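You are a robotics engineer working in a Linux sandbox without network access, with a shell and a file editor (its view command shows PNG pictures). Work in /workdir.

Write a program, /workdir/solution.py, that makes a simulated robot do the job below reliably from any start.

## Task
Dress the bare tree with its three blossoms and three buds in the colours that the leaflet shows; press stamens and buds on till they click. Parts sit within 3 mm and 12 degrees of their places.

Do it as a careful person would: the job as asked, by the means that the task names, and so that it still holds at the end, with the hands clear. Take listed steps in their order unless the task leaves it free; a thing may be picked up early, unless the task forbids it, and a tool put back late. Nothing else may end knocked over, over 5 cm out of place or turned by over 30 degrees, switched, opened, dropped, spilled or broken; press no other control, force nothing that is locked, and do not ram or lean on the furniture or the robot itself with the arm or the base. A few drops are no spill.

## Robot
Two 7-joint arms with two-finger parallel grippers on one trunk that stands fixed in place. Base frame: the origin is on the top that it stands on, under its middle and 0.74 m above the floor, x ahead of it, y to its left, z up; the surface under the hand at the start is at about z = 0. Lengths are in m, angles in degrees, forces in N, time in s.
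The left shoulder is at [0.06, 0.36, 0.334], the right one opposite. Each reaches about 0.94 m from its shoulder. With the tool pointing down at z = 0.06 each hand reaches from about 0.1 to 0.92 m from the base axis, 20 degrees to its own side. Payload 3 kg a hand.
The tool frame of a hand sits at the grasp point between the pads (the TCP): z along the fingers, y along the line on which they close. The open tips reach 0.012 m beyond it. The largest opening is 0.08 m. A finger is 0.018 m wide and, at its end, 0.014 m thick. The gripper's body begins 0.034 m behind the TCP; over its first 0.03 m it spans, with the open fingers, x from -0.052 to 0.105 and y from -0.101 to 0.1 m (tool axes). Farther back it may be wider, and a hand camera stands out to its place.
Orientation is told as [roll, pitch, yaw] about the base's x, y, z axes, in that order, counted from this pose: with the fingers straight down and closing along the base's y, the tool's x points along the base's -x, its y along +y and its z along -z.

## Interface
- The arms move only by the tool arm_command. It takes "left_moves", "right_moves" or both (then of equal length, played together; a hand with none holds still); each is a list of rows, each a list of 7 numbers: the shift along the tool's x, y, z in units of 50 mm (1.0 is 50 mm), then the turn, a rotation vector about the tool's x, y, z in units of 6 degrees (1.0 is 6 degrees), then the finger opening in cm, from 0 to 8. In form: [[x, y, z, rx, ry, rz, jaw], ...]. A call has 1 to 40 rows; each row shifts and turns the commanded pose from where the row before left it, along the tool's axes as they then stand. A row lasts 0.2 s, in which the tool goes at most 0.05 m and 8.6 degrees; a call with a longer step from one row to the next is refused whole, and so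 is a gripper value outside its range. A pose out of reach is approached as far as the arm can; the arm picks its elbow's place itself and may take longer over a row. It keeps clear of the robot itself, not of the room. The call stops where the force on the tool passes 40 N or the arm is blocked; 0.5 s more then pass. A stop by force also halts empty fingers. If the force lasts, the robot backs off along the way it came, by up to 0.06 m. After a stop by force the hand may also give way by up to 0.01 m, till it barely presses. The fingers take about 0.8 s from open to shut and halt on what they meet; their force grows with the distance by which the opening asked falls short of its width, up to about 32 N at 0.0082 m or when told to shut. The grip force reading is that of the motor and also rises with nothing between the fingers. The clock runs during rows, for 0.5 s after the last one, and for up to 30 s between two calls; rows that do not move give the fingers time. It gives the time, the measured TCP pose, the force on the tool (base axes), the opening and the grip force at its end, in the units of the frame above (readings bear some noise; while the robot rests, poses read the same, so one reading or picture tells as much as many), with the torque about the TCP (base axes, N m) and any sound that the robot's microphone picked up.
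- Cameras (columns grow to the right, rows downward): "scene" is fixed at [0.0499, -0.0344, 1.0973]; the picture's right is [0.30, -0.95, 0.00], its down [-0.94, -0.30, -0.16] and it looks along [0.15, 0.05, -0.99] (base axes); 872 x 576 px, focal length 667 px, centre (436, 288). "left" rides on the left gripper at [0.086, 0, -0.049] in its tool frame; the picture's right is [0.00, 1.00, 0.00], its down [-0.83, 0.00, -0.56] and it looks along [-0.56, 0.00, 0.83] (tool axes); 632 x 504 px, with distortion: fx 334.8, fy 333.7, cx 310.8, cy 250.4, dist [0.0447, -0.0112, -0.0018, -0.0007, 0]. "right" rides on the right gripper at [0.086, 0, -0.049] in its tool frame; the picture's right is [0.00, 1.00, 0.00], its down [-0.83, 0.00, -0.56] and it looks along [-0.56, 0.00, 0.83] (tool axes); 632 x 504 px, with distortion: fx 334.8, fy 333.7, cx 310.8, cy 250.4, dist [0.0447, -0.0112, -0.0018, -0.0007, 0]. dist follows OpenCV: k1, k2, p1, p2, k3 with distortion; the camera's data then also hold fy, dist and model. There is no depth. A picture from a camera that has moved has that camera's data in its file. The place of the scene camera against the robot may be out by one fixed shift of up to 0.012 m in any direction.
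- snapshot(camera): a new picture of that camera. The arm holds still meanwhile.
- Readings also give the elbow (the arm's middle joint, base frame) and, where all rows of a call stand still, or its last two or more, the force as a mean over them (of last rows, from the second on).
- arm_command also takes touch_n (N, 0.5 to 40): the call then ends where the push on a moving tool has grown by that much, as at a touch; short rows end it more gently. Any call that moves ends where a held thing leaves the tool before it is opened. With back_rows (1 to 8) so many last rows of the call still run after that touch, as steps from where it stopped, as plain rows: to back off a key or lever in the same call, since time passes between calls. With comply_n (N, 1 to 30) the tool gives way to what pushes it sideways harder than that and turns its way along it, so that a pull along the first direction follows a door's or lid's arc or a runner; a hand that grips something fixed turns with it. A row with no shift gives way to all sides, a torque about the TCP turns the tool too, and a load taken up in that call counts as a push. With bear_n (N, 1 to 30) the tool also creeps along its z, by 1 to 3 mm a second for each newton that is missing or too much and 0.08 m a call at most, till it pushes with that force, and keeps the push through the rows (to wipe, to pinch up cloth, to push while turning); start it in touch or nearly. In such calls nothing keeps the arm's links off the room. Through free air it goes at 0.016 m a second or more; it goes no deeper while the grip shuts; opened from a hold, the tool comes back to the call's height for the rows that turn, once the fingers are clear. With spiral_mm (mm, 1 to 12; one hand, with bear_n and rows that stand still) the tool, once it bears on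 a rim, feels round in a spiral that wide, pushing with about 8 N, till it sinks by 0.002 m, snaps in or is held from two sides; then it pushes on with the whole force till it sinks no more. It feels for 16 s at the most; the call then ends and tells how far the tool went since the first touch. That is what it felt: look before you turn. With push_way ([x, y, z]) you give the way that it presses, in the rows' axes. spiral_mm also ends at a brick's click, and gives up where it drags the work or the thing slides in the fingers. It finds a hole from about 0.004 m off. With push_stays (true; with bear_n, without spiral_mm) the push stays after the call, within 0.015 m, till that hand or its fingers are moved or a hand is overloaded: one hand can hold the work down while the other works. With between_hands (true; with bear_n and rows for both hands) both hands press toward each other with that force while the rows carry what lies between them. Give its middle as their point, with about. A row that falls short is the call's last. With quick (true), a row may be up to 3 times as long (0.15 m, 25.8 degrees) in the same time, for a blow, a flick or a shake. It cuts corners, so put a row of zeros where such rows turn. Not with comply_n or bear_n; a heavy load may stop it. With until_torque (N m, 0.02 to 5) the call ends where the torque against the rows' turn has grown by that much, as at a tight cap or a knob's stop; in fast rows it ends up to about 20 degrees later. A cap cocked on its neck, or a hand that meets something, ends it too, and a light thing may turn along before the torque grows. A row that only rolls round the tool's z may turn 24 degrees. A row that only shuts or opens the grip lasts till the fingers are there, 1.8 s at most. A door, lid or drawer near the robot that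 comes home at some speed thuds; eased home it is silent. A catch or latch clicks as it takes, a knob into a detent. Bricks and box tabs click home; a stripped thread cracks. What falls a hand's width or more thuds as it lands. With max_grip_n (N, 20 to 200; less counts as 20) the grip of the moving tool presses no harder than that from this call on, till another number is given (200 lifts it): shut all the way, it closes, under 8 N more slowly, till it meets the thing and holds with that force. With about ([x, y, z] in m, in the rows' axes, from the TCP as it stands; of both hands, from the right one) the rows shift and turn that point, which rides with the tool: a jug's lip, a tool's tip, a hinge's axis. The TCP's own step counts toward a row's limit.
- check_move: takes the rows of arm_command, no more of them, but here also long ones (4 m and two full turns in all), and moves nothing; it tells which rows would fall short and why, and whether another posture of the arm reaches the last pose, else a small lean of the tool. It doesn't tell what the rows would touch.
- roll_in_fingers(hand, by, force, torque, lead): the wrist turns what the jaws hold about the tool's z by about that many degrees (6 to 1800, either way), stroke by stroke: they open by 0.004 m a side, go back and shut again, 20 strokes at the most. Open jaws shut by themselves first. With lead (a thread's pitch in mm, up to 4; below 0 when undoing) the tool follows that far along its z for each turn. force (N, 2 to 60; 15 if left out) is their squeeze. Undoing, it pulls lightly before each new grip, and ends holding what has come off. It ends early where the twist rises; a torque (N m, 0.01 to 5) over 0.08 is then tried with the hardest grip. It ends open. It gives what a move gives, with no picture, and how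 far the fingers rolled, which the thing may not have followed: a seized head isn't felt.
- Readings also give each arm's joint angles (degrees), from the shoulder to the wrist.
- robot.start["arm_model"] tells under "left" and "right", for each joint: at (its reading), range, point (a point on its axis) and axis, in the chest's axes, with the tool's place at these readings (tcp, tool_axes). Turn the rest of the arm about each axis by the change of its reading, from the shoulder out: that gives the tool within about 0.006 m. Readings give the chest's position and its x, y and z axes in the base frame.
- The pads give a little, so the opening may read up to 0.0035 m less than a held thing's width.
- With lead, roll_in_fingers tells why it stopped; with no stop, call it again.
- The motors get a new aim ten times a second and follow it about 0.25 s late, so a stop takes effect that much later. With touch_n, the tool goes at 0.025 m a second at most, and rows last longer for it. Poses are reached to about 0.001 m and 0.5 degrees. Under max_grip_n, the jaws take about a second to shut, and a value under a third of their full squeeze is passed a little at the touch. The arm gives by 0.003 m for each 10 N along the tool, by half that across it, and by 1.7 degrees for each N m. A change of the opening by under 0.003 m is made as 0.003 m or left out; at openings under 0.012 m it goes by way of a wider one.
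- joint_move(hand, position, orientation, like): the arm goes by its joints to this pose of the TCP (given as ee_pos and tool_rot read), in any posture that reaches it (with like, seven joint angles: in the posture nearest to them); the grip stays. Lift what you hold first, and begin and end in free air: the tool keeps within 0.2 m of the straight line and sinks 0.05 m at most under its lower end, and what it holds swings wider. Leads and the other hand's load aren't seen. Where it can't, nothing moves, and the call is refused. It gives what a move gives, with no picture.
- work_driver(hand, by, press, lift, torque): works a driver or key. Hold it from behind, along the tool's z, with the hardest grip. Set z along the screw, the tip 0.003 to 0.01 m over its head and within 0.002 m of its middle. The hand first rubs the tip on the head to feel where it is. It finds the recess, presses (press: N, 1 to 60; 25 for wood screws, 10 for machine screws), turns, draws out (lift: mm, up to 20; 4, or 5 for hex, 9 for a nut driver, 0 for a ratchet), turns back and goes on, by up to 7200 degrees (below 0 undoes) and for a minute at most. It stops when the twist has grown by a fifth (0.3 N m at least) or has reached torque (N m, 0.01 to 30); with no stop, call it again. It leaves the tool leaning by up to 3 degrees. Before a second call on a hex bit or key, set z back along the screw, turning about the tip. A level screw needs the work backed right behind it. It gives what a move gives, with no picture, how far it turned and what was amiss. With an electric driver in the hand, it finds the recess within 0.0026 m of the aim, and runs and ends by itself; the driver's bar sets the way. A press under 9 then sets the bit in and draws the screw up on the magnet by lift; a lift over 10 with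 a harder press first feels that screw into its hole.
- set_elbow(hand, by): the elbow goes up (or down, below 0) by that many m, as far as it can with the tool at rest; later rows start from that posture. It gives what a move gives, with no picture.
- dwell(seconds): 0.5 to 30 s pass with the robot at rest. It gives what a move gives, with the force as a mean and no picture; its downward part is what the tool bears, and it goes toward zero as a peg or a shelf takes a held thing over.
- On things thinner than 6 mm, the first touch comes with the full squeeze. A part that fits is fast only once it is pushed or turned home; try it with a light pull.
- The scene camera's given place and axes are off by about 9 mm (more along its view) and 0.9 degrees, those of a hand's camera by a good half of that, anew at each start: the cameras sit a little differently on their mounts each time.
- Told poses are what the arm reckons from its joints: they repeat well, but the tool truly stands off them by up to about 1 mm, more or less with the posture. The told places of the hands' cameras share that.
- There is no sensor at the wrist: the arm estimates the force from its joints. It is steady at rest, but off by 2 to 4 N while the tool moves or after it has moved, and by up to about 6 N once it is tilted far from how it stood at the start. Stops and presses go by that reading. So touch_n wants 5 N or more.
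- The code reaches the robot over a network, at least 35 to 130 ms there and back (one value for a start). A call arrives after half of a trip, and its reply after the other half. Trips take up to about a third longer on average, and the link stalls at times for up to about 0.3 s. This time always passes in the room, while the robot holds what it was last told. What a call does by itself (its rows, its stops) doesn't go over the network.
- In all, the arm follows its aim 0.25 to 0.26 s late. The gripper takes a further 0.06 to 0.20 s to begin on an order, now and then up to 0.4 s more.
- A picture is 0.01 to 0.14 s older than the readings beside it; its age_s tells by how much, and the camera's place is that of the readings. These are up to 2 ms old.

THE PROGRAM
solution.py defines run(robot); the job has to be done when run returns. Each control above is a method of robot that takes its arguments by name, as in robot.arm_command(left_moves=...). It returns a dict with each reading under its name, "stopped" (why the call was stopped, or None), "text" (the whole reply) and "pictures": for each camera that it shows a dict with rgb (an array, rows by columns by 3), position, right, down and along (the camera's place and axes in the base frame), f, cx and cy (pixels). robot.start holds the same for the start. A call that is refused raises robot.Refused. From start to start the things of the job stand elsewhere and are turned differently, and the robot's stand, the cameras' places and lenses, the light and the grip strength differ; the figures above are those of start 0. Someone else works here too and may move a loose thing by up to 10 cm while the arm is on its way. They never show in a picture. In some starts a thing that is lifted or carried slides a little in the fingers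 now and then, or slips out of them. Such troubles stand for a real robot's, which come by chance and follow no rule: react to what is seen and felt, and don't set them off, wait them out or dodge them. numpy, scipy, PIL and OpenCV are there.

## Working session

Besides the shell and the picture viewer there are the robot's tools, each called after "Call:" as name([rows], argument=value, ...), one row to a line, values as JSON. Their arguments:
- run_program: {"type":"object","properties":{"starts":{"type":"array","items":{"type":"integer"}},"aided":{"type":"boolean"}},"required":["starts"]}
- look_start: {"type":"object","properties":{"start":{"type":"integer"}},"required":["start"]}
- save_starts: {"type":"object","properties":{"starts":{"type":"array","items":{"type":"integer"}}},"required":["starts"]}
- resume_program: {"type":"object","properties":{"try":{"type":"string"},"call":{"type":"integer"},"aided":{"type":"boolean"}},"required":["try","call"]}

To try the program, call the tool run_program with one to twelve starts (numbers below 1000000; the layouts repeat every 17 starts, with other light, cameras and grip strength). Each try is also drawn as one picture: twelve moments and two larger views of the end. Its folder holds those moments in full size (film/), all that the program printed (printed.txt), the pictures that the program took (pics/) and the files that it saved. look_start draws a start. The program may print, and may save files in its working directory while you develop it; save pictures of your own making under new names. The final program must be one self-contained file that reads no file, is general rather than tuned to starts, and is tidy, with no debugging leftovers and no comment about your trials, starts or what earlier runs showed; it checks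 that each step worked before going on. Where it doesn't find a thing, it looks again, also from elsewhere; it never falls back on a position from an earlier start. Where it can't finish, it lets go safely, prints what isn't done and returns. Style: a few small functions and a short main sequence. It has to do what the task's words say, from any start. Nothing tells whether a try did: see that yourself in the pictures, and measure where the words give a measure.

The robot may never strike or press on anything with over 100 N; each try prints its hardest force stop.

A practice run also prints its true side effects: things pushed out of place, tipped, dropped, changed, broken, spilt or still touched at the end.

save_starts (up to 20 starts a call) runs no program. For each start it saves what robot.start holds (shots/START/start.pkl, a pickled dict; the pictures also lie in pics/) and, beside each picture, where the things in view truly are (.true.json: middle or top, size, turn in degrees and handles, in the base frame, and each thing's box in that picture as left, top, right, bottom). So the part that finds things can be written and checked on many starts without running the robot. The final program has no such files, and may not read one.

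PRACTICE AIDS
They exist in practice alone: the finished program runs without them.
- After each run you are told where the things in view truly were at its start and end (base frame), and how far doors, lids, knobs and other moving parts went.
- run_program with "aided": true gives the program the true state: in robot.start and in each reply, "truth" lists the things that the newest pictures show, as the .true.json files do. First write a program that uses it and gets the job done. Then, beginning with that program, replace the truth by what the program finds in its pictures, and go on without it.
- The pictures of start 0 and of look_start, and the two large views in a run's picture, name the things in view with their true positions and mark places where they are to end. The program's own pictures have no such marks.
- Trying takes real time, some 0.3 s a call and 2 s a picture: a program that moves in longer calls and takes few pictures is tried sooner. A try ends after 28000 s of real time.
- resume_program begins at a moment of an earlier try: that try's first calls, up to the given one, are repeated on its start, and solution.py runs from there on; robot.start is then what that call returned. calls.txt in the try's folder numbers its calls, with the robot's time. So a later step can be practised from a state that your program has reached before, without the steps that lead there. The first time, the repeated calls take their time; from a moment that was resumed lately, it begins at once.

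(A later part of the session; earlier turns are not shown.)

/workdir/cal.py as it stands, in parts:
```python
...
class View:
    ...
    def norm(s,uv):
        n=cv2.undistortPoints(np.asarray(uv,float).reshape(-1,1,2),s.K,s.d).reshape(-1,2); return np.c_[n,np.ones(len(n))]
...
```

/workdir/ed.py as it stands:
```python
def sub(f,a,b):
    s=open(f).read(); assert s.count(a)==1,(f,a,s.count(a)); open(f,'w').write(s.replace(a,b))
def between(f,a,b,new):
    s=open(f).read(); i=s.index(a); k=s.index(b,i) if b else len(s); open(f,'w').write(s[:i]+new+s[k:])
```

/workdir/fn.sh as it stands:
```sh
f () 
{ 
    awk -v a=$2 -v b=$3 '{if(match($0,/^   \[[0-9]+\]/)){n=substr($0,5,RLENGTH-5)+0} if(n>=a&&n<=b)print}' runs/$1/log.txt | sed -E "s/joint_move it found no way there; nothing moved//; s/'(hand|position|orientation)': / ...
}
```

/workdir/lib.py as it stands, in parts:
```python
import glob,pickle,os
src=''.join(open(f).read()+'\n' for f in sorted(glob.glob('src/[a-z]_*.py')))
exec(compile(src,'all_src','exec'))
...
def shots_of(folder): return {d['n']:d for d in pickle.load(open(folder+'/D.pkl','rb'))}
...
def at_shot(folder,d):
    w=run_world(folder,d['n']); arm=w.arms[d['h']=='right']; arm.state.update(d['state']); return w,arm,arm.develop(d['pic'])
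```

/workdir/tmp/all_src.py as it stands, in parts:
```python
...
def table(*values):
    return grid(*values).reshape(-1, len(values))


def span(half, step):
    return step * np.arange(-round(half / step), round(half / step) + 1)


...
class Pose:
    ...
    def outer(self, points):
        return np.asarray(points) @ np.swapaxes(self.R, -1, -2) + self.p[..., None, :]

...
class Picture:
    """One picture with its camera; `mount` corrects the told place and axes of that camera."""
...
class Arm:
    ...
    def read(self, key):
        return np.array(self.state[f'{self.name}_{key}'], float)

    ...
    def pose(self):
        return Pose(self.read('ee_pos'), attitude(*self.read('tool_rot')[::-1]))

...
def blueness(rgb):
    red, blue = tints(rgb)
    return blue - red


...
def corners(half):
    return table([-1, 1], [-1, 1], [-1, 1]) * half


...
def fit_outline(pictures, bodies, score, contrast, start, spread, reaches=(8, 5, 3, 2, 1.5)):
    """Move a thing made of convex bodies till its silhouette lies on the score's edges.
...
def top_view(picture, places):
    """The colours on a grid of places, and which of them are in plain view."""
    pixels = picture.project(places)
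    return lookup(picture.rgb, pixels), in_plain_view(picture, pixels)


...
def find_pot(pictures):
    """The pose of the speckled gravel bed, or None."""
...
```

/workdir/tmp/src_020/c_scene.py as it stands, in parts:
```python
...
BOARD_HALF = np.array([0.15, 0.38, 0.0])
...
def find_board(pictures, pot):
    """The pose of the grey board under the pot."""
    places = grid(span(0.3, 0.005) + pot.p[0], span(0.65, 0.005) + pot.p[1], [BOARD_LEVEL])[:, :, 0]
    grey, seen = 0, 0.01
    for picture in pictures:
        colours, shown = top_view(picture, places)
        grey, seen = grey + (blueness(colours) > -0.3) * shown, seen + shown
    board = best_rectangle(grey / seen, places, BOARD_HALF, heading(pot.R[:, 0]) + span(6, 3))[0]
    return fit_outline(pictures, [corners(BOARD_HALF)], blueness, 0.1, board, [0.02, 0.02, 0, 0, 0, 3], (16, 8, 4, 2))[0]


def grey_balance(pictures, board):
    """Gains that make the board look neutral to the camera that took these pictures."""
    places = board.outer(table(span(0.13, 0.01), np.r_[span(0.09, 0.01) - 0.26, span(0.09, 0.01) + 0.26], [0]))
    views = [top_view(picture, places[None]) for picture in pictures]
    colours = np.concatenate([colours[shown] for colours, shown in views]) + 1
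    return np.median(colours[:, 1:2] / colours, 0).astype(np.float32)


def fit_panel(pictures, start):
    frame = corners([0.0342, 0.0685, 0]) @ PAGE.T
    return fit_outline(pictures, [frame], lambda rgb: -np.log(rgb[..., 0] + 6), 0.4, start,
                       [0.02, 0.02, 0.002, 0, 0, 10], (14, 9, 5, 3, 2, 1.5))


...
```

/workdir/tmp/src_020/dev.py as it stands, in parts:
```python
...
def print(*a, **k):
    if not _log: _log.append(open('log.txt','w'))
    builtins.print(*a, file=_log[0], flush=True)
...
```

View /workdir/tmp/v.png

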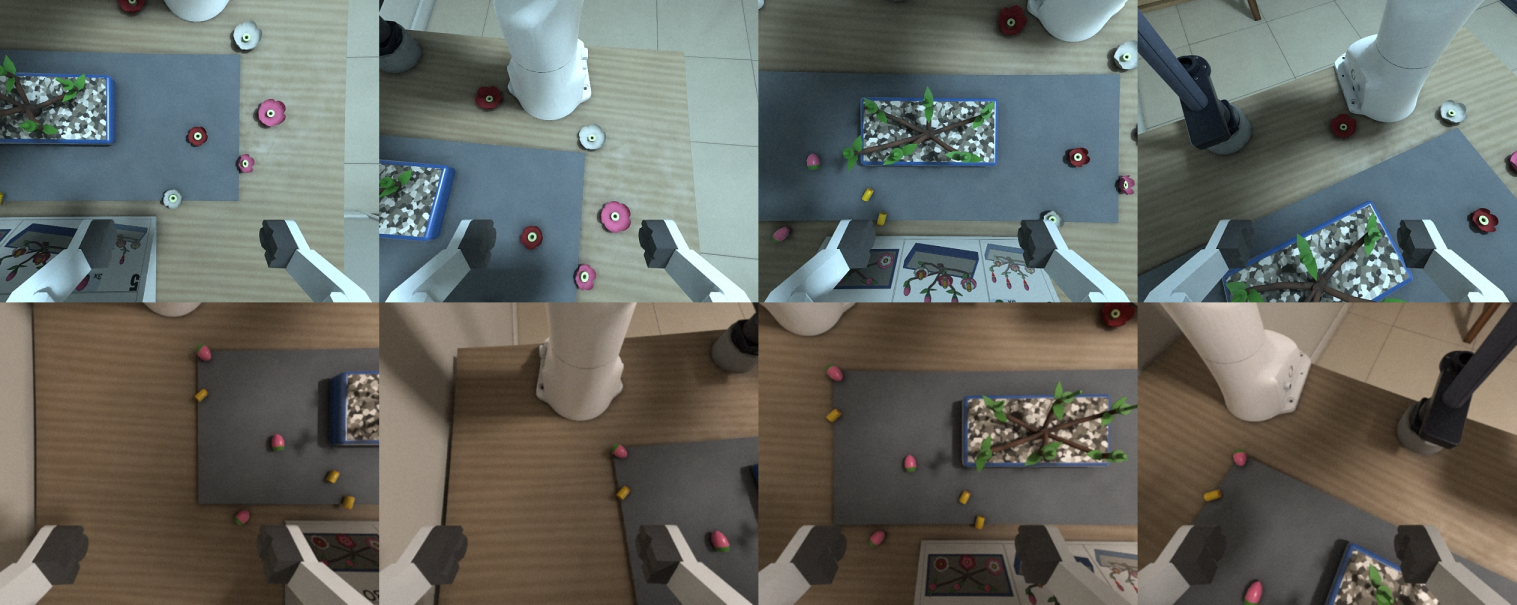

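```bash
cd /workdir && . fn.sh; f 021_start11 428 475 215; echo; f 021_start8 196 216 170
```

```text
   [429] arm_c left [0.4006, 0.3997, 0.62] [0.2, 0.1, -0.1] w=0.0348   
   [430] joint right [0.4897, -0.3204, 0.1701] [3.4, 62.0, -50.6] w=0.0318 err 1.1 dq 0.3 J [-15, 23, 4, 120, 36, 90, 23]  
   [431] joint right [0.3997, -0.4001, 0.6201] [-0.2, 0.1, 0.2] w=0.0318 err 0.3 dq 0.2 J [-7, -31, 0, 106, 0, 105, -7]  
   [432] joint left [0.5084, -0.2284, 0.3165] [-11.8, -24.1, -76.8] w=0.0348 err 1.1 dq 1.9 J [43, 28, 7, 88, 24, 51, -43]  
   [433] joint left [0.4766, -0.2892, 0.0775] [-7.7, -28.2, -84.5] w=0.0348 err 0.5 dq 0.5 J [45, 53, 14, 85, 25, 26, -56]  
still there pink bud [ 0.9 -0.5 -0. ] 0.92
   [435] arm_c left [0.474, -0.3016, 0.0297] [-7.8, -28.1, -84.5] w=0.0348   
   [436] arm_c left [0.4739, -0.3015, 0.0296] [-7.8, -28.1, -84.5] w=0.0196   
   [437] arm_c left [0.4768, -0.289, 0.0776] [-8.1, -27.9, -84.6] w=0.0196   
   [438] joint left [0.4768, -0.2886, 0.1203] [0.0, -0.1, -86.8] w=0.0196 err 0.5 dq 1.3 J [56, 56, 1, 64, -1, 60, -29]  
   [439] REFUSED  {'left', [0.451, -0.331, 0.076], [0.0, 52.0, 60.0], 'like': [39.184, 61.969, 21.993, 72.565, 49.401, 40.75, 70.265]}
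   [440] joint left [0.4767, -0.2884, 0.1802] [-0.1, 0.0, -86.8] w=0.0196 err 0.6 dq 1.7 J [56, 51, 2, 62, -1, 66, -29]  
   [441] REFUSED  {'left', [0.451, -0.331, 0.076], [0.0, 52.0, 60.0], 'like': [39.184, 61.969, 21.993, 72.565, 49.401, 40.75, 70.265]}
   [442] REFUSED  {'left', [0.451, -0.331, 0.076], [0.0, 52.0, 60.0], 'like': [39.184, 61.969, 21.993, 72.565, 49.401, 40.75, 70.265]}
   [443] joint left [0.4801, -0.3022, 0.1798] [-2.1, -2.6, -77.8] w=0.0196 err 1.0 dq 0.9 J [56, 54, 2, 59, 2, 66, -21]  
   [444] REFUSED  {'left', [0.451, -0.331, 0.076], [0.0, 52.0, 60.0], 'like': [39.184, 61.969, 21.993, 72.565, 49.401, 40.75, 70.265]}
   [445] REFUSED  {'left', [0.451, -0.331, 0.076], [0.0, 52.0, 60.0], 'like': [39.184, 61.969, 21.993, 72.565, 49.401, 40.75, 70.265]}
   [446] joint left [0.4804, -0.3021, 0.1801] [-2.0, -2.7, -77.8] w=0.0196 err 0.3 dq 0.9 J [56, 54, 2, 59, 2, 66, -22]  
   [447] REFUSED  {'left', [0.451, -0.331, 0.076], [0.0, 52.0, 60.0], 'like': [39.184, 61.969, 21.993, 72.565, 49.401, 40.75, 70.265]}
TROUBLE the left arm finds no free way
   [448] REFUSED  {'left', [0.379, -0.339, 0.076], [0.0, 52.0, 30.0], 'like': [46.656, 68.665, 15.364, 55.991, 40.296, 69.274, 63.989]}
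   [449] joint left [0.4803, -0.3021, 0.1803] [-2.0, -2.7, -77.8] w=0.0196 err 0.3 dq 0.9 J [56, 54, 2, 59, 2, 66, -22]  
   [450] REFUSED  {'left', [0.379, -0.339, 0.076], [0.0, 52.0, 30.0], 'like': [46.656, 68.665, 15.364, 55.991, 40.296, 69.274, 63.989]}
   [451] REFUSED  {'left', [0.379, -0.339, 0.076], [0.0, 52.0, 30.0], 'like': [46.656, 68.665, 15.364, 55.991, 40.296, 69.274, 63.989]}
   [452] joint left [0.4803, -0.3021, 0.1803] [-2.0, -2.7, -77.8] w=0.0196 err 0.3 dq 0.9 J [56, 54, 2, 59, 2, 66, -22]  
   [453] REFUSED  {'left', [0.379, -0.339, 0.076], [0.0, 52.0, 30.0], 'like': [46.656, 68.665, 15.364, 55.991, 40.296, 69.274, 63.989]}
   [454] REFUSED  {'left', [0.379, -0.339, 0.076], [0.0, 52.0, 30.0], 'like': [46.656, 68.665, 15.364, 55.991, 40.296, 69.274, 63.989]}
   [455] joint left [0.4803, -0.3021, 0.1803] [-2.0, -2.7, -77.8] w=0.0196 err 0.3 dq 0.9 J [56, 54, 2, 59, 2, 66, -22]  
   [456] REFUSED  {'left', [0.379, -0.339, 0.076], [0.0, 52.0, 30.0], 'like': [46.656, 68.665, 15.364, 55.991, 40.296, 69.274, 63.989]}
TROUBLE the left arm finds no free way
   [457] REFUSED  {'left', [0.379, -0.299, 0.076], [0.0, 52.0, 30.0], 'like': [43.462, 60.408, 15.064, 70.85, 42.721, 65.852, 58.154]}
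   [458] joint left [0.4803, -0.3021, 0.1803] [-2.0, -2.7, -77.8] w=0.0196 err 0.3 dq 0.9 J [56, 54, 2, 59, 2, 66, -22]  
   [459] REFUSED  {'left', [0.379, -0.299, 0.076], [0.0, 52.0, 30.0], 'like': [43.462, 60.408, 15.064, 70.85, 42.721, 65.852, 58.154]}
   [460] REFUSED  {'left', [0.379, -0.299, 0.076], [0.0, 52.0, 30.0], 'like': [43.462, 60.408, 15.064, 70.85, 42.721, 65.852, 58.154]}
   [461] joint left [0.4803, -0.3021, 0.1802] [-2.0, -2.7, -77.8] w=0.0196 err 0.2 dq 0.9 J [56, 54, 2, 59, 2, 66, -22]  
   [462] REFUSED  {'left', [0.379, -0.299, 0.076], [0.0, 52.0, 30.0], 'like': [43.462, 60.408, 15.064, 70.85, 42.721, 65.852, 58.154]}
   [463] REFUSED  {'left', [0.379, -0.299, 0.076], [0.0, 52.0, 30.0], 'like': [43.462, 60.408, 15.064, 70.85, 42.721, 65.852, 58.154]}
   [464] joint left [0.4803, -0.3021, 0.1802] [-2.0, -2.7, -77.8] w=0.0196 err 0.2 dq 0.9 J [56, 54, 2, 59, 2, 66, -22]  
   [465] REFUSED  {'left', [0.379, -0.299, 0.076], [0.0, 52.0, 30.0], 'like': [43.462, 60.408, 15.064, 70.85, 42.721, 65.852, 58.154]}
TROUBLE the left arm finds no free way
   [466] joint left [0.4336, -0.2199, 0.1939] [0.0, -1.6, -77.8] w=0.0196 err 0.6 dq 1.2 J [56, 32, 1, 94, 0, 52, -21]  
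   [467] joint left [0.4187, 0.221, 0.1198] [-0.3, 52.0, 29.9] w=0.0196 err 0.3 dq 0.5 J [4, 19, 4, 131, 29, 77, 19]  
   [468] joint left [0.4192, 0.2209, 0.0754] [-0.3, 51.9, 29.8] w=0.0196 err 0.3 dq 0.6 J [4, 26, 4, 130, 29, 72, 17]  
   [469] arm_c left [0.3994, 0.2092, 0.0359] [-0.3, 52.0, 29.8] w=0.0196   
   [470] arm_c left [0.4001, 0.2097, 0.0297] [-0.3, 52.1, 29.8] w=0.0196   
   [471] arm_c left [0.3998, 0.2094, 0.0284] [-0.3, 52.1, 29.8] w=0.0316   
   [472] arm_c left [0.4191, 0.2212, 0.075] [-0.3, 52.0, 29.8] w=0.0316   
   [473] joint left [0.4432, 0.2481, 0.0908] [-0.2, 50.1, 40.0] w=0.0316 err 0.4 dq 0.2 J [-2, 23, 4, 130, 32, 70, 20]  
   [475] joint left [0.3924, 0.2071, 0.1165] [0.1, 4.7, -20.3] w=0.0316 err 0.3 dq 5.6 J [19, -2, 6, 159, 1, 27, 4]  
measure bud 0.0 0.96
GRIP pink bud [0.3944 0.2055 0.009 ] [0. 0. 1.] left regrips 0 cost 24

   [196] arm_c left [0.5463, 0.5075, 0.0553] [0.2, 65.1, 100.1] w=0.0527   
   [197] joint left [0.6071, 0.4354, 0.1633] [-5.2, 16.0, 94.2] w=0.0527 err 0.5 dq 1.1 J [-16, 14, 5, 128, 26, 37, 64]  
   [198] joint left [0.5614, 0.4296, 0.0679] [0.0, -0.1, 89.9] w=0.0527 err 0.2 dq 0.8 J [-7, 22, -1, 136, 1, 23, 82]  
still there pink small ring [ 0.3  0.  -0. ] 1.0
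   [200] arm_c left [0.5618, 0.4293, 0.0182] [0.0, 0.0, 89.9] w=0.0527   
   [201] arm_c left [0.5617, 0.4294, 0.0182] [0.0, 0.0, 89.9] w=0.038   
   [202] arm_c left [0.5613, 0.4293, 0.0683] [0.0, 0.0, 89.9] w=0.038   
   [203] joint left [0.5382, 0.451, 0.1014] [-0.3, 1.3, 88.5] w=0.038 err 0.5 dq 1.3 J [-10, 14, 0, 140, 3, 26, 75]  
   [204] joint left [0.2837, 0.0741, 0.2047] [0.2, 0.0, 30.0] w=0.0376 err 0.3 dq 0.4 J [52, -20, 0, 161, 0, 39, 82]  
track [0.9 0.1 0.4] [-0.18 -0.04 -0.1 ]
in fingers pink small ring was [-0.1  0.  18.2] is [-0.8 -0.1 17.1] [-0.2 -0. ] 0.04
TROUBLE the pink small ring has slipped in the fingers
   [206] joint left [0.2799, -0.2099, 0.0783] [-0.1, -0.1, 0.2] w=0.0376 err 0.4 dq 0.5 J [69, 32, 0, 114, 0, 34, 69]  
   [207] arm_c left [0.2799, -0.21, 0.0344] [0.0, -0.1, 0.2] w=0.0376   
   [208] arm_c left [0.2798, -0.21, 0.0319] [0.0, -0.1, 0.2] w=0.0376  stopped in row 4 (left hand): the force on the tool changed by as much as was asked; the c 
   [209] arm_c left [0.2798, -0.21, 0.0318] [0.0, -0.1, 0.2] w=0.0497   
   [210] arm_c left [0.2799, -0.2095, 0.0791] [-0.1, -0.1, -0.3] w=0.0497   
   [211] joint left [0.3277, -0.1509, 0.1253] [1.3, 5.8, 2.2] w=0.0497 err 1.1 dq 0.3 J [60, 24, 2, 119, 6, 42, 59]  
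   [212] joint left [0.4, 0.4005, 0.62] [0.0, 0.0, -0.2] w=0.0497 err 0.5 dq 0.5 J [-6, -31, 0, 106, 0, 105, -7]  
   [213] joint right [0.3662, -0.2323, 0.1421] [3.1, 63.3, -6.9] w=0.05 err 0.7 dq 0.7 J [8, 21, 2, 129, 18, 92, 10]  
   [214] joint right [0.3545, -0.2366, 0.0637] [0.4, 65.4, -19.7] w=0.05 err 0.4 dq 0.3 J [4, 31, 4, 130, 24, 82, 10]  
   [216] joint right [0.3008, -0.2178, 0.1061] [0.2, 20.2, -20.2] w=0.05 err 0.5 dq 1.3 J [25, -8, 1, 168, 25, 37, 24]  
measure small ring 0.1 1.0
GRIP pink small ring [ 0.2802 -0.2094  0.009 ] [0. 0. 1.] left regrips 0 cost 34
```

```bash
cd /workdir && export OMP_NUM_THREADS=1; python - <<'E'
from lib import *
D=shots_of('runs/021_start8'); d=D[205]
im=np.asarray(d['pic']['rgb'])[...,::-1]
w,arm,p=at_shot('runs/021_start8',d)
print([ (t['name'],t['centre'],t['tilt']) for t in d['truth'] if 'small' in t['name']], arm.pose.p)
cv2.imwrite('tmp/v.png',cv2.resize(im[200:,150:480],None,fx=3,fy=3,interpolation=cv2.INTER_CUBIC))
E
grep -h "in fingers" runs/02[01]*/log.txt | awk '{print $4,$5,$NF}' | sed 's/ was / /' | sort | awk '{k=$1; a[k]=a[k]" "$NF} END{for(k in a)print k,a[k]}'
```

```text
[('small petal ring', [0.298, 0.162, 0.13], 0), ('small petal ring', [0.283, 0.074, 0.19], 0), ('small petal ring', [0.413, 0.315, 0.017], 0)] [0.2837 0.0741 0.2047]
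small  0.04 0.83 0.85 0.87 0.88 0.92 0.92 0.92 0.94 0.94 0.95 0.96 0.97 0.97 0.97 0.97 0.97 0.98 0.99 0.99 0.99 1.0 1.0 1.0 1.0
bud  0.52 0.55 0.57 0.6 0.62 0.63 0.65 0.65 0.66 0.66 0.66 0.67 0.67 0.69 0.72 0.73 0.75 0.77 0.77 0.78 0.78 0.8 0.81 0.81
large  0.86 0.9 0.91 0.91 0.91 0.94 0.94 0.96 0.96 0.97 0.98 0.99 0.99 0.99 0.99 0.99 0.99 1.0 1.0 1.0 1.0 1.0 1.0 1.0
stamen  0.44 0.47 0.49 0.5 0.52 0.53 0.54 0.54 0.56 0.57 0.58 0.59 0.6 0.6 0.62 0.62 0.62 0.63 0.63 0.63 0.65 0.65 0.66 0.68
```

View /workdir/tmp/v.png

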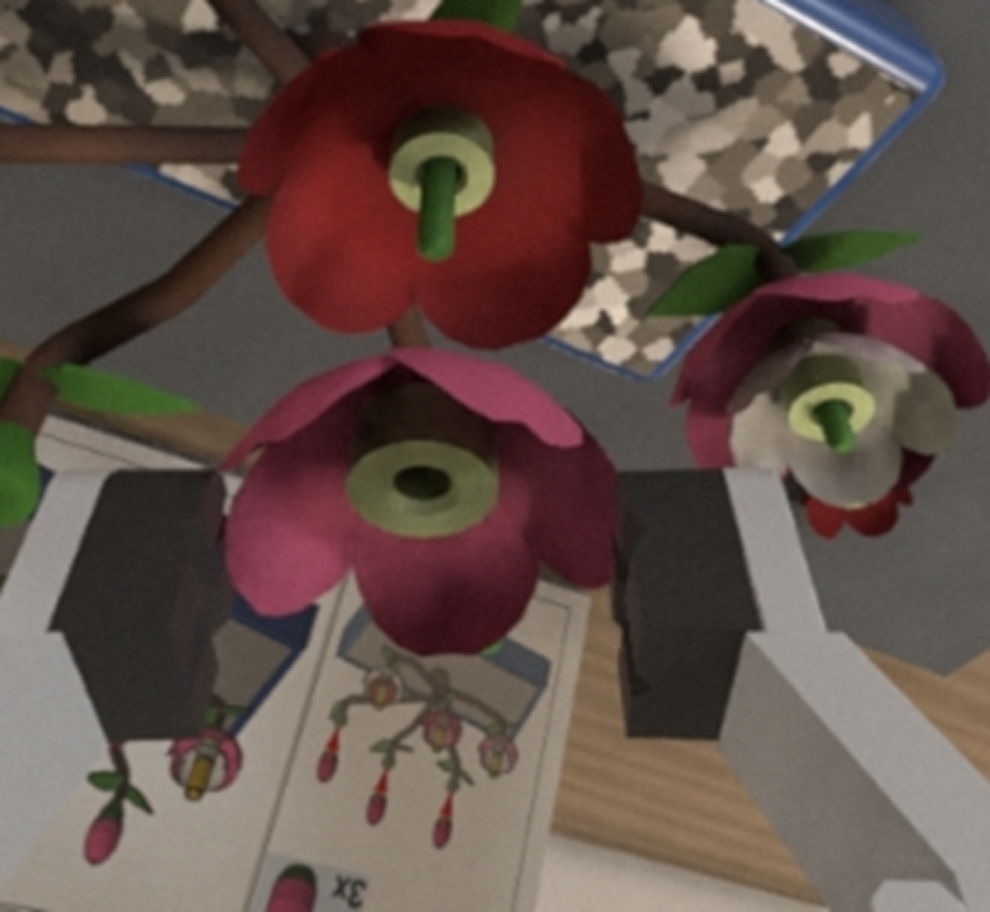

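```bash
cd /workdir && . fn.sh; f 020_start0 50 66 150; echo; f 020_start0 354 372 150; echo; grep -n "slipped out" runs/01[5-9]*/log.txt
```

```text
   [50] arm_c left [0.3915, 0.2575, 0.1012] [-0.1, 5.0, -39.9] w=0.07   
   [51] joint left [0.3923, 0.2622, 0.0726] [0.1, 0.0, 87.4] w=0.07 err 0.6 dq 0.3 J [17, 5, 0, 165, 0, 11, 104]  
   [53] arm_c left [0.3921, 0.2626, 0.0224] [0.1, 0.0, 87.4] w=0.07   
   [54] arm_c left [0.3921, 0.2626, 0.0224] [0.1, 0.0, 87.4] w=0.0549   
   [55] arm_c left [0.3918, 0.2624, 0.0728] [0.1, 0.0, 87.4] w=0.0549   
   [56] joint left [0.4031, 0.2723, 0.0778] [0.5, -3.7, 40.4] w=0.0 err 63.3 dq 230.0 J [21, 4, -8, 164, -15, 10, 68] stopped (left hand): the held th
TROUBLE the pink large ring has slipped out of the fingers
   [57] joint left [0.4021, 0.2706, 0.1015] [-0.2, 5.2, 60.2] w=0.0 err 0.6 dq 4.1 J [19, -1, -4, 163, 15, 20, 61]  
   [59] joint left [0.4143, 0.3354, 0.0751] [0.2, 50.1, 80.1] w=0.0 err 0.2 dq 1.2 J [-18, 16, 4, 148, 55, 58, 19]  
measure large ring 0.1 1.0
GRIP pink large ring [0.3906 0.2805 0.    ] [0. 0. 1.] left regrips 0 cost 23
   [61] arm_c left [0.4143, 0.3353, 0.075] [0.3, 50.1, 80.1] w=0.0694   
   [62] joint left [0.4313, 0.3564, 0.0818] [0.4, 31.9, 80.5] w=0.0694 err 0.4 dq 0.4 J [-12, 10, 4, 151, 48, 42, 30]  
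   [63] joint left [0.3907, 0.2801, 0.0723] [0.2, 0.2, -20.0] w=0.0694 err 0.5 dq 4.0 J [10, 4, 4, 166, -2, 10, -4]  
still there pink large ring [-0.3  0.3 -0. ] 1.0
   [65] arm_c left [0.3907, 0.2805, 0.0221] [0.1, 0.3, -19.8] w=0.0694   
   [66] arm_c left [0.3907, 0.2805, 0.0222] [0.1, 0.3, -19.8] w=0.0549   

   [354] arm_c left [0.3963, 0.1536, 0.1116] [0.2, 4.9, 39.8] w=0.0277   
   [355] joint left [0.3986, 0.1531, 0.0802] [-0.2, -0.1, 59.9] w=0.0277 err 0.7 dq 2.7 J [29, 8, 2, 156, -2, 15, 92]  
still there yellow stamen [-0.1 -0.3 -0. ] 0.83
   [357] arm_c left [0.3989, 0.1533, 0.0299] [-0.2, 0.0, 59.8] w=0.0277   
   [358] arm_c left [0.3988, 0.1533, 0.0298] [-0.2, 0.0, 59.8] w=0.0129   
   [359] arm_c left [0.3979, 0.1531, 0.0799] [-0.2, -0.1, 59.9] w=0.0129   
   [360] joint left [0.4146, 0.0755, 0.1084] [0.4, -0.2, 42.8] w=0.0 err 353.1 dq 41.7 J [38, 10, 1, 146, -1, 25, 82] stopped (left hand): the held th
TROUBLE the yellow stamen has slipped out of the fingers
   [361] joint left [0.414, 0.0749, 0.1099] [0.2, 4.9, 0.0] w=0.0 err 1.2 dq 2.7 J [35, 10, 4, 144, 4, 30, 34]  
   [363] joint left [0.4643, 0.1167, 0.0833] [0.1, 50.1, 40.0] w=0.0 err 1.2 dq 0.4 J [10, 29, 7, 122, 40, 67, 28]  
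measure stamen 0.1 0.77
GRIP yellow stamen [0.4106 0.1133 0.009 ] [0. 0. 1.] left regrips 0 cost 27
   [365] arm_c left [0.4643, 0.1165, 0.0842] [0.1, 50.0, 39.9] w=0.028   
   [366] joint left [0.4647, 0.1165, 0.1192] [0.1, 49.9, 39.9] w=0.028 err 0.9 dq 1.7 J [10, 24, 7, 123, 40, 70, 30]  
   [367] joint left [0.4112, 0.1133, 0.0799] [0.1, -0.1, -19.8] w=0.028 err 0.7 dq 1.1 J [34, 12, 1, 150, -1, 18, 16]  
still there yellow stamen [-0.5 -0.2 -0. ] 0.86
   [369] arm_c left [0.4115, 0.1132, 0.0299] [0.1, -0.1, -19.8] w=0.028   
   [370] arm_c left [0.4115, 0.1132, 0.03] [0.1, -0.1, -19.8] w=0.0129   
   [371] arm_c left [0.4109, 0.1132, 0.08] [0.1, -0.1, -19.8] w=0.0129   
   [372] joint left [0.4762, 0.0265, 0.1465] [-3.2, -10.2, -18.8] w=0.0129 err 0.7 dq 2.4 J [37, 12, 2, 138, -2, 19, 22]  
```

```bash
cd /workdir && python - <<'E'
import re,glob
from ed import *
for f in glob.glob('src/[a-z]_*.py'):
    s=open(f).read(); s=re.sub(r"^ +print\('.*\n","",s,flags=re.M); open(f,'w').write(s)
f='src/c_scene.py'
sub(f,"(blueness(colours) > -0.3)","(blueness(colours) > -0.2)")
between(f,'def grey_balance','def fit_panel','''def grey_balance(pictures, places):
    """Gains that make these grey places look neutral to the camera that took the pictures."""
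    views = [top_view(picture, places[None]) for picture in pictures]
    colours = np.concatenate([np.zeros((1, 3))] + [colours[shown] for colours, shown in views]) + 1
    return np.median(colours[:, 1:2] / colours, 0).astype(np.float32)


''')
sub(f,'''    return fit_outline(pictures, [corners(BOARD_HALF)], blueness, 0.1, board, [0.02, 0.02, 0, 0, 0, 3], (16, 8, 4, 2))[0]
''','''    return fit_outline(pictures, [corners(BOARD_HALF)], blueness, 0.1, board, [0.02, 0.02, 0, 0, 0, 3], (16, 8, 4, 2))
''')
E
grep -n "print" src/[a-z]_*.py | grep -v printed; export OMP_NUM_THREADS=1; cat > bal.py <<'E'
from lib import *
seen=set()
for f in sorted(glob.glob('runs/0[012]*/D.pkl'))[::-1]:
    s=int(f.split('start')[1].split('/')[0]); r=int(f[5:8])
    if r<11 or s in seen: continue
    D=pickle.load(open(f,'rb'))[:8]
    if len(D)<8 or [d['h'] for d in D]!=['left']*4+['right']*4: continue
    seen.add(s)
    P=[Picture(d['pic']) for d in D]; pot=find_pot(P)
    g={h:grey_balance([p for p,d in zip(P,D) if d['h']==h],pot.outer(table(span(0.045,0.005),span(0.11,0.005),[0]))) for h in('left','right')}
    P=[Picture(d['pic'],gains=g[d['h']]) for d in D]
    b,sup=find_board(P,pot)
    pl=b.outer(table(span(0.13, 0.01), np.r_[span(0.09, 0.01) - 0.26, span(0.09, 0.01) + 0.26], [0]))
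    wood=b.outer(table(span(0.13, 0.01), np.r_[span(0.02, 0.01) - 0.42, span(0.02, 0.01) + 0.42], [0]))
    bl=lambda pl,h:np.percentile(np.concatenate([blueness(c[sh]) for c,sh in [top_view(p,pl[None]) for p,d in zip(P,D) if d['h']==h]]),[10,50,90]).round(2)
    print(s,r,(b.p-pot.p)[:2].round(3),round(sup,2),g['left'].round(2),g['right'].round(2),'board',bl(pl,'left'),bl(pl,'right'),'wood',bl(wood,'left'),bl(wood,'right'),flush=True)
E
python bal.py
```

```text
9 21 [-0.158 -0.262] 0.03 [0.9  1.   1.21] [0.87 1.   1.21] board [-0.25 -0.21  0.22] [-0.21 -0.17  0.17] wood [-0.24 -0.17  0.2 ] [-0.2  -0.15  0.15]
8 21 [-0.151  0.26 ] 0.01 [0.9  1.   1.19] [0.92 1.   1.19] board [-0.17 -0.13  0.22] [-0.15 -0.1   0.22] wood [-0.22 -0.06  0.17] [-0.19 -0.13  0.19]
6 21 [-0.167  0.271] 0.03 [1.17 1.   1.  ] [0.9  1.   1.17] board [-0.21 -0.14  0.2 ] [-0.24 -0.13  0.2 ] wood [-0.23 -0.05  0.19] [-0.22 -0.14  0.21]
11 21 [0.152 0.264] 0.04 [0.86 1.   1.22] [0.85 1.   1.21] board [-0.15 -0.09  0.21] [-0.17  0.16  0.2 ] wood [-0.09 -0.    0.17] [-0.21  0.16  0.19]
10 21 [-0.162  0.267] 0.03 [0.87 1.   1.24] [0.83 1.   1.27] board [-0.23 -0.09  0.11] [-0.2  -0.11  0.22] wood [-0.18  0.01  0.04] [-0.17 -0.1   0.22]
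7 20 [0.149 0.258] 0.03 [0.9 1.  1.2] [0.87 1.   1.24] board [-0.16 -0.11  0.2 ] [-0.13  0.18  0.27] wood [-0.03 -0.    0.17] [-0.2   0.17  0.21]
5 20 [-0.157  0.259] 0.02 [0.85 1.   1.18] [0.86 1.   1.18] board [-0.22 -0.13  0.07] [-0.19 -0.1   0.22] wood [-0.18 -0.04  0.01] [-0.17 -0.09  0.22]
4 20 [-0.152  0.268] 0.01 [0.88 1.   1.22] [0.89 1.   1.23] board [-0.19 -0.11  0.22] [-0.15 -0.05  0.22] wood [-0.27 -0.06  0.16] [-0.23 -0.13  0.18]
0 20 [-0.137 -0.277] 0.03 [0.85 1.   1.24] [0.87 1.   1.2 ] board [-0.21 -0.15  0.21] [-0.19 -0.15  0.21] wood [-0.23 -0.15  0.24] [-0.21 -0.11  0.22]
3 19 [-0.154  0.31 ] 0.01 [0.86 1.   1.18] [0.93 1.   1.09] board [-0.18 -0.11  0.21] [-0.16 -0.12  0.2 ] wood [-0.23 -0.03  0.07] [-0.2  -0.15  0.21]
2 19 [-0.15   0.272] 0.03 [0.82 1.   1.23] [0.88 1.   1.17] board [-0.27 -0.12  0.19] [-0.26 -0.14  0.21] wood [-0.29 -0.02  0.13] [-0.23 -0.14  0.22]
1 19 [-0.16   0.299] 0.02 [0.91 1.   1.14] [0.99 1.   1.09] board [-0.19 -0.14  0.2 ] [-0.17 -0.13  0.2 ] wood [-0.23 -0.05 -0.02] [-0.2  -0.15  0.19]
43 12 [-0.15   0.289] 0.02 [0.87 1.   1.22] [0.89 1.   1.25] board [-0.21 -0.13  0.08] [-0.23 -0.13  0.2 ] wood [-0.18 -0.03 -0.01] [-0.18 -0.13  0.23]
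40 12 [-0.164  0.274] 0.04 [0.87 1.   1.24] [0.88 1.   1.22] board [-0.17 -0.13  0.21] [-0.15 -0.11  0.2 ] wood [-0.21 -0.04  0.18] [-0.22 -0.15  0.21]
37 12 [-0.156  0.322] 0.02 [0.87 1.   1.19] [0.9  1.   1.19] board [-0.2  -0.11  0.21] [-0.18 -0.13  0.2 ] wood [-0.26 -0.03  0.13] [-0.24 -0.17  0.23]
31 12 [-0.158  0.253] 0.04 [0.88 1.   1.12] [0.89 1.   1.15] board [-0.23 -0.1   0.18] [-0.22 -0.14  0.21] wood [-0.25 -0.    0.17] [-0.26 -0.2   0.2 ]
27 12 [-0.166  0.357] 0.02 [0.88 1.   1.21] [0.93 1.   1.17] board [-0.16 -0.04  0.22] [-0.22 -0.08  0.22] wood [-0.27 -0.05  0.01] [-0.24 -0.13  0.16]
21 11 [-0.146  0.26 ] 0.04 [0.91 1.   1.13] [0.9  1.   1.12] board [-0.18 -0.13  0.22] [-0.17 -0.09  0.22] wood [-0.23 -0.05  0.17] [-0.23 -0.12  0.19]
```

```bash
cd /workdir && sed -i 's/(blueness(colours) > -0.2)/(blueness(colours) > 0.07)/' src/c_scene.py && export OMP_NUM_THREADS=1; python bal.py
```

```text
9 21 [0.027 0.003] 0.18 [0.9  1.   1.21] [0.87 1.   1.21] board [0.14 0.17 0.2 ] [0.16 0.2  0.22] wood [-0.86 -0.16 -0.13] [-0.22 -0.2  -0.18]
8 21 [ 0.027 -0.001] 0.14 [0.9  1.   1.19] [0.92 1.   1.19] board [0.11 0.18 0.2 ] [0.17 0.19 0.22] wood [-0.31 -0.16 -0.13] [-0.2  -0.17 -0.15]
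6 21 [ 0.023 -0.007] 0.2 [1.17 1.   1.  ] [0.9  1.   1.17] board [0.17 0.2  0.21] [0.15 0.19 0.21] wood [-0.27 -0.14 -0.11] [-0.24 -0.21 -0.18]
11 21 [ 0.024 -0.004] 0.18 [0.86 1.   1.22] [0.85 1.   1.21] board [0.19 0.2  0.22] [0.17 0.2  0.21] wood [-0.82 -0.14 -0.1 ] [-0.22 -0.19 -0.17]
10 21 [ 0.026 -0.012] 0.24 [0.87 1.   1.24] [0.83 1.   1.27] board [0.19 0.21 0.22] [0.19 0.21 0.23] wood [-0.2  -0.11 -0.09] [-0.23 -0.18 -0.15]
7 20 [0.025 0.001] 0.31 [0.9 1.  1.2] [0.87 1.   1.24] board [-0.06  0.2   0.22] [0.18 0.21 0.23] wood [-0.16 -0.13 -0.1 ] [-0.21 -0.18 -0.16]
5 20 [ 0.037 -0.001] 0.11 [0.85 1.   1.18] [0.86 1.   1.18] board [0.08 0.19 0.21] [0.18 0.2  0.21] wood [-0.84 -0.16 -0.12] [-0.21 -0.19 -0.18]
4 20 [ 0.022 -0.001] 0.16 [0.88 1.   1.22] [0.89 1.   1.23] board [0.09 0.13 0.21] [0.13 0.2  0.24] wood [-0.22 -0.18 -0.15] [-0.2  -0.15 -0.13]
0 20 [ 0.026 -0.007] 0.26 [0.85 1.   1.24] [0.87 1.   1.2 ] board [0.2  0.22 0.23] [0.18 0.2  0.22] wood [-0.17 -0.13 -0.09] [-0.21 -0.18 -0.15]
3 19 [ 0.034 -0.006] 0.44 [0.86 1.   1.18] [0.93 1.   1.09] board [0.16 0.19 0.2 ] [0.17 0.19 0.2 ] wood [-0.82 -0.14 -0.11] [-0.22 -0.2  -0.18]
2 19 [ 0.027 -0.002] 0.24 [0.82 1.   1.23] [0.88 1.   1.17] board [0.12 0.21 0.22] [0.16 0.19 0.21] wood [-0.21 -0.12 -0.09] [-0.23 -0.2  -0.18]
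1 19 [ 0.028 -0.005] 0.25 [0.91 1.   1.14] [0.99 1.   1.09] board [0.05 0.18 0.2 ] [0.17 0.19 0.21] wood [-0.2  -0.15 -0.13] [-0.22 -0.2  -0.18]
43 12 [0.029 0.007] 0.34 [0.87 1.   1.22] [0.89 1.   1.25] board [0.15 0.18 0.21] [0.16 0.19 0.21] wood [-0.85 -0.15 -0.13] [-0.23 -0.2  -0.18]
40 12 [ 0.028 -0.006] 0.41 [0.87 1.   1.24] [0.88 1.   1.22] board [0.17 0.18 0.2 ] [0.16 0.2  0.22] wood [-0.26 -0.14 -0.11] [-0.21 -0.18 -0.16]
37 12 [0.028 0.   ] 0.29 [0.87 1.   1.19] [0.9  1.   1.19] board [0.14 0.2  0.21] [0.17 0.19 0.21] wood [-0.82 -0.14 -0.11] [-0.22 -0.19 -0.17]
31 12 [0.02  0.001] 0.21 [0.88 1.   1.12] [0.89 1.   1.15] board [0.13 0.2  0.22] [0.15 0.18 0.2 ] wood [-0.75 -0.1  -0.07] [-0.25 -0.21 -0.18]
27 12 [ 0.025 -0.004] 0.42 [0.88 1.   1.21] [0.93 1.   1.17] board [0.14 0.17 0.2 ] [0.17 0.19 0.21] wood [-0.2  -0.16 -0.13] [-0.26 -0.23 -0.21]
21 11 [ 0.019 -0.008] 0.27 [0.91 1.   1.13] [0.9  1.   1.12] board [0.16 0.18 0.2 ] [0.16 0.19 0.21] wood [-0.18 -0.15 -0.12] [-0.21 -0.19 -0.16]
```

```bash
cd /workdir && python - <<'E'
import re,glob,numpy as np
from collections import defaultdict
R=defaultdict(list)
for f in glob.glob('runs/02[01]*/log.txt')+glob.glob('runs/019*/log.txt'):
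    for l in open(f):
        m=re.match(r'sits (.*) on peg \d \[(.*)\] (\S+) (\S+)',l)
        if m:
            v=np.array(m[2].split(),float); R[m[1]].append((np.linalg.norm(v),abs(v[2]),float(m[3]),float(m[4])))
for k,v in R.items():
    v=np.array(v); print(k,len(v),'off max',v[:,0].max().round(1),'z',v[:,1].max(),'tilt',v[:,2].max(),'support min',np.sort(v[:,3])[:3])
S=defaultdict(list)
for f in glob.glob('runs/02[01]*/log.txt'):
    for l in open(f):
        if l.startswith('measure'): S[l.split()[1]].append(float(l.split()[-1]))
        if l.startswith('still'): S['still'].append(float(l.split()[-1]))
        if l.startswith('tree'): print(l[:5],l[l.rindex(']',0,-2):].strip())
for k,v in S.items(): print(k,len(v),np.sort(v)[:10])
E
```

```text
pink large ring 11 off max 1.0 z 0.6 tilt 2.2 support min [0.8  0.81 0.83]
red large ring 11 off max 1.2 z 0.6 tilt 1.6 support min [0.82 0.83 0.84]
white large ring 11 off max 1.1 z 0.8 tilt 1.3 support min [0.74 0.78 0.78]
white small ring 11 off max 1.5 z 1.1 tilt 1.2 support min [0.81 0.85 0.86]
pink small ring 11 off max 1.2 z 0.9 tilt 1.2 support min [0.82 0.89 0.9 ]
red small ring 11 off max 1.3 z 1.0 tilt 2.2 support min [0.82 0.88 0.89]
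yellow stamen 31 off max 1.2 z 0.7 tilt 3.1 support min [0.64 0.74 0.75]
pink bud 31 off max 1.9 z 0.9 tilt 4.3 support min [0.46 0.47 0.49]
tree  ] 0.10327327071910951 0.627373417721519 [np.float64(0.5), np.float64(0.47), np.float64(0.43), np.float64(0.54), np.float64(0.48), np.float64(0.55)]
tree  ] 0.035379598562777795 0.6049679487179487 [np.float64(0.49), np.float64(0.4), np.float64(0.54), np.float64(0.44), np.float64(0.43), np.float64(0.49)]
tree  ] 0.11140721574118016 0.6706161137440758 [np.float64(0.61), np.float64(0.45), np.float64(0.36), np.float64(0.5), np.float64(0.41), np.float64(0.47)]
tree  ] -0.00794615879019999 0.5599343185550082 [np.float64(0.48), np.float64(0.38), np.float64(0.38), np.float64(0.43), np.float64(0.35), np.float64(0.45)]
tree  ] 0.012377696847845801 0.5845295055821371 [np.float64(0.44), np.float64(0.37), np.float64(0.36), np.float64(0.47), np.float64(0.37), np.float64(0.48)]
tree  ] 0.0940891096461291 0.5898277276456112 [np.float64(0.48), np.float64(0.37), np.float64(0.51), np.float64(0.4), np.float64(0.42), np.float64(0.49)]
tree  ] -0.05573243753367202 0.6017350157728707 [np.float64(0.49), np.float64(0.38), np.float64(0.36), np.float64(0.5), np.float64(0.43), np.float64(0.36)]
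tree  ] 0.02802168633598545 0.6342062193126022 [np.float64(0.48), np.float64(0.36), np.float64(0.49), np.float64(0.4), np.float64(0.4), np.float64(0.47)]
tree  ] 0.05161038077531091 0.7397708674304418 [np.float64(0.61), np.float64(0.47), np.float64(0.4), np.float64(0.55), np.float64(0.47), np.float64(0.48)]
tree  ] 0.12183282397466642 0.6085918854415274 [np.float64(0.49), np.float64(0.33), np.float64(0.49), np.float64(0.45), np.float64(0.41), np.float64(0.48)]
tree  ] -0.04189467405075996 0.5725938009787929 [np.float64(0.48), np.float64(0.38), np.float64(0.35), np.float64(0.45), np.float64(0.38), np.float64(0.42)]
tree  ] 0.04210942787096208 0.639871382636656 [np.float64(0.51), np.float64(0.34), np.float64(0.52), np.float64(0.43), np.float64(0.44), np.float64(0.5)]
tree  ] -0.005514860196165068 0.7256554307116105 [np.float64(0.55), np.float64(0.45), np.float64(0.35), np.float64(0.48), np.float64(0.48), np.float64(0.5)]
tree  ] -0.03793998177546282 0.6653449643140364 [np.float64(0.42), np.float64(0.37), np.float64(0.52), np.float64(0.41), np.float64(0.4), np.float64(0.46)]
tree  ] -0.1232464356215439 0.5925058548009368 [np.float64(0.52), np.float64(0.44), np.float64(0.36), np.float64(0.46), np.float64(0.42), np.float64(0.37)]
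tree  ] -0.14672967092364259 0.5670926517571885 [np.float64(0.52), np.float64(0.37), np.float64(0.45), np.float64(0.46), np.float64(0.38), np.float64(0.44)]
large 36 [0.67 0.72 0.83 0.84 0.87 0.88 0.88 0.91 0.91 0.92]
small 39 [0.69 0.75 0.78 0.85 0.88 0.88 0.89 0.89 0.91 0.91]
still 200 [0.58 0.66 0.66 0.67 0.68 0.68 0.68 0.71 0.71 0.72]
stamen 85 [0.62 0.63 0.7  0.71 0.71 0.72 0.73 0.74 0.76 0.77]
bud 69 [0.83 0.83 0.83 0.83 0.84 0.85 0.85 0.86 0.87 0.87]
```

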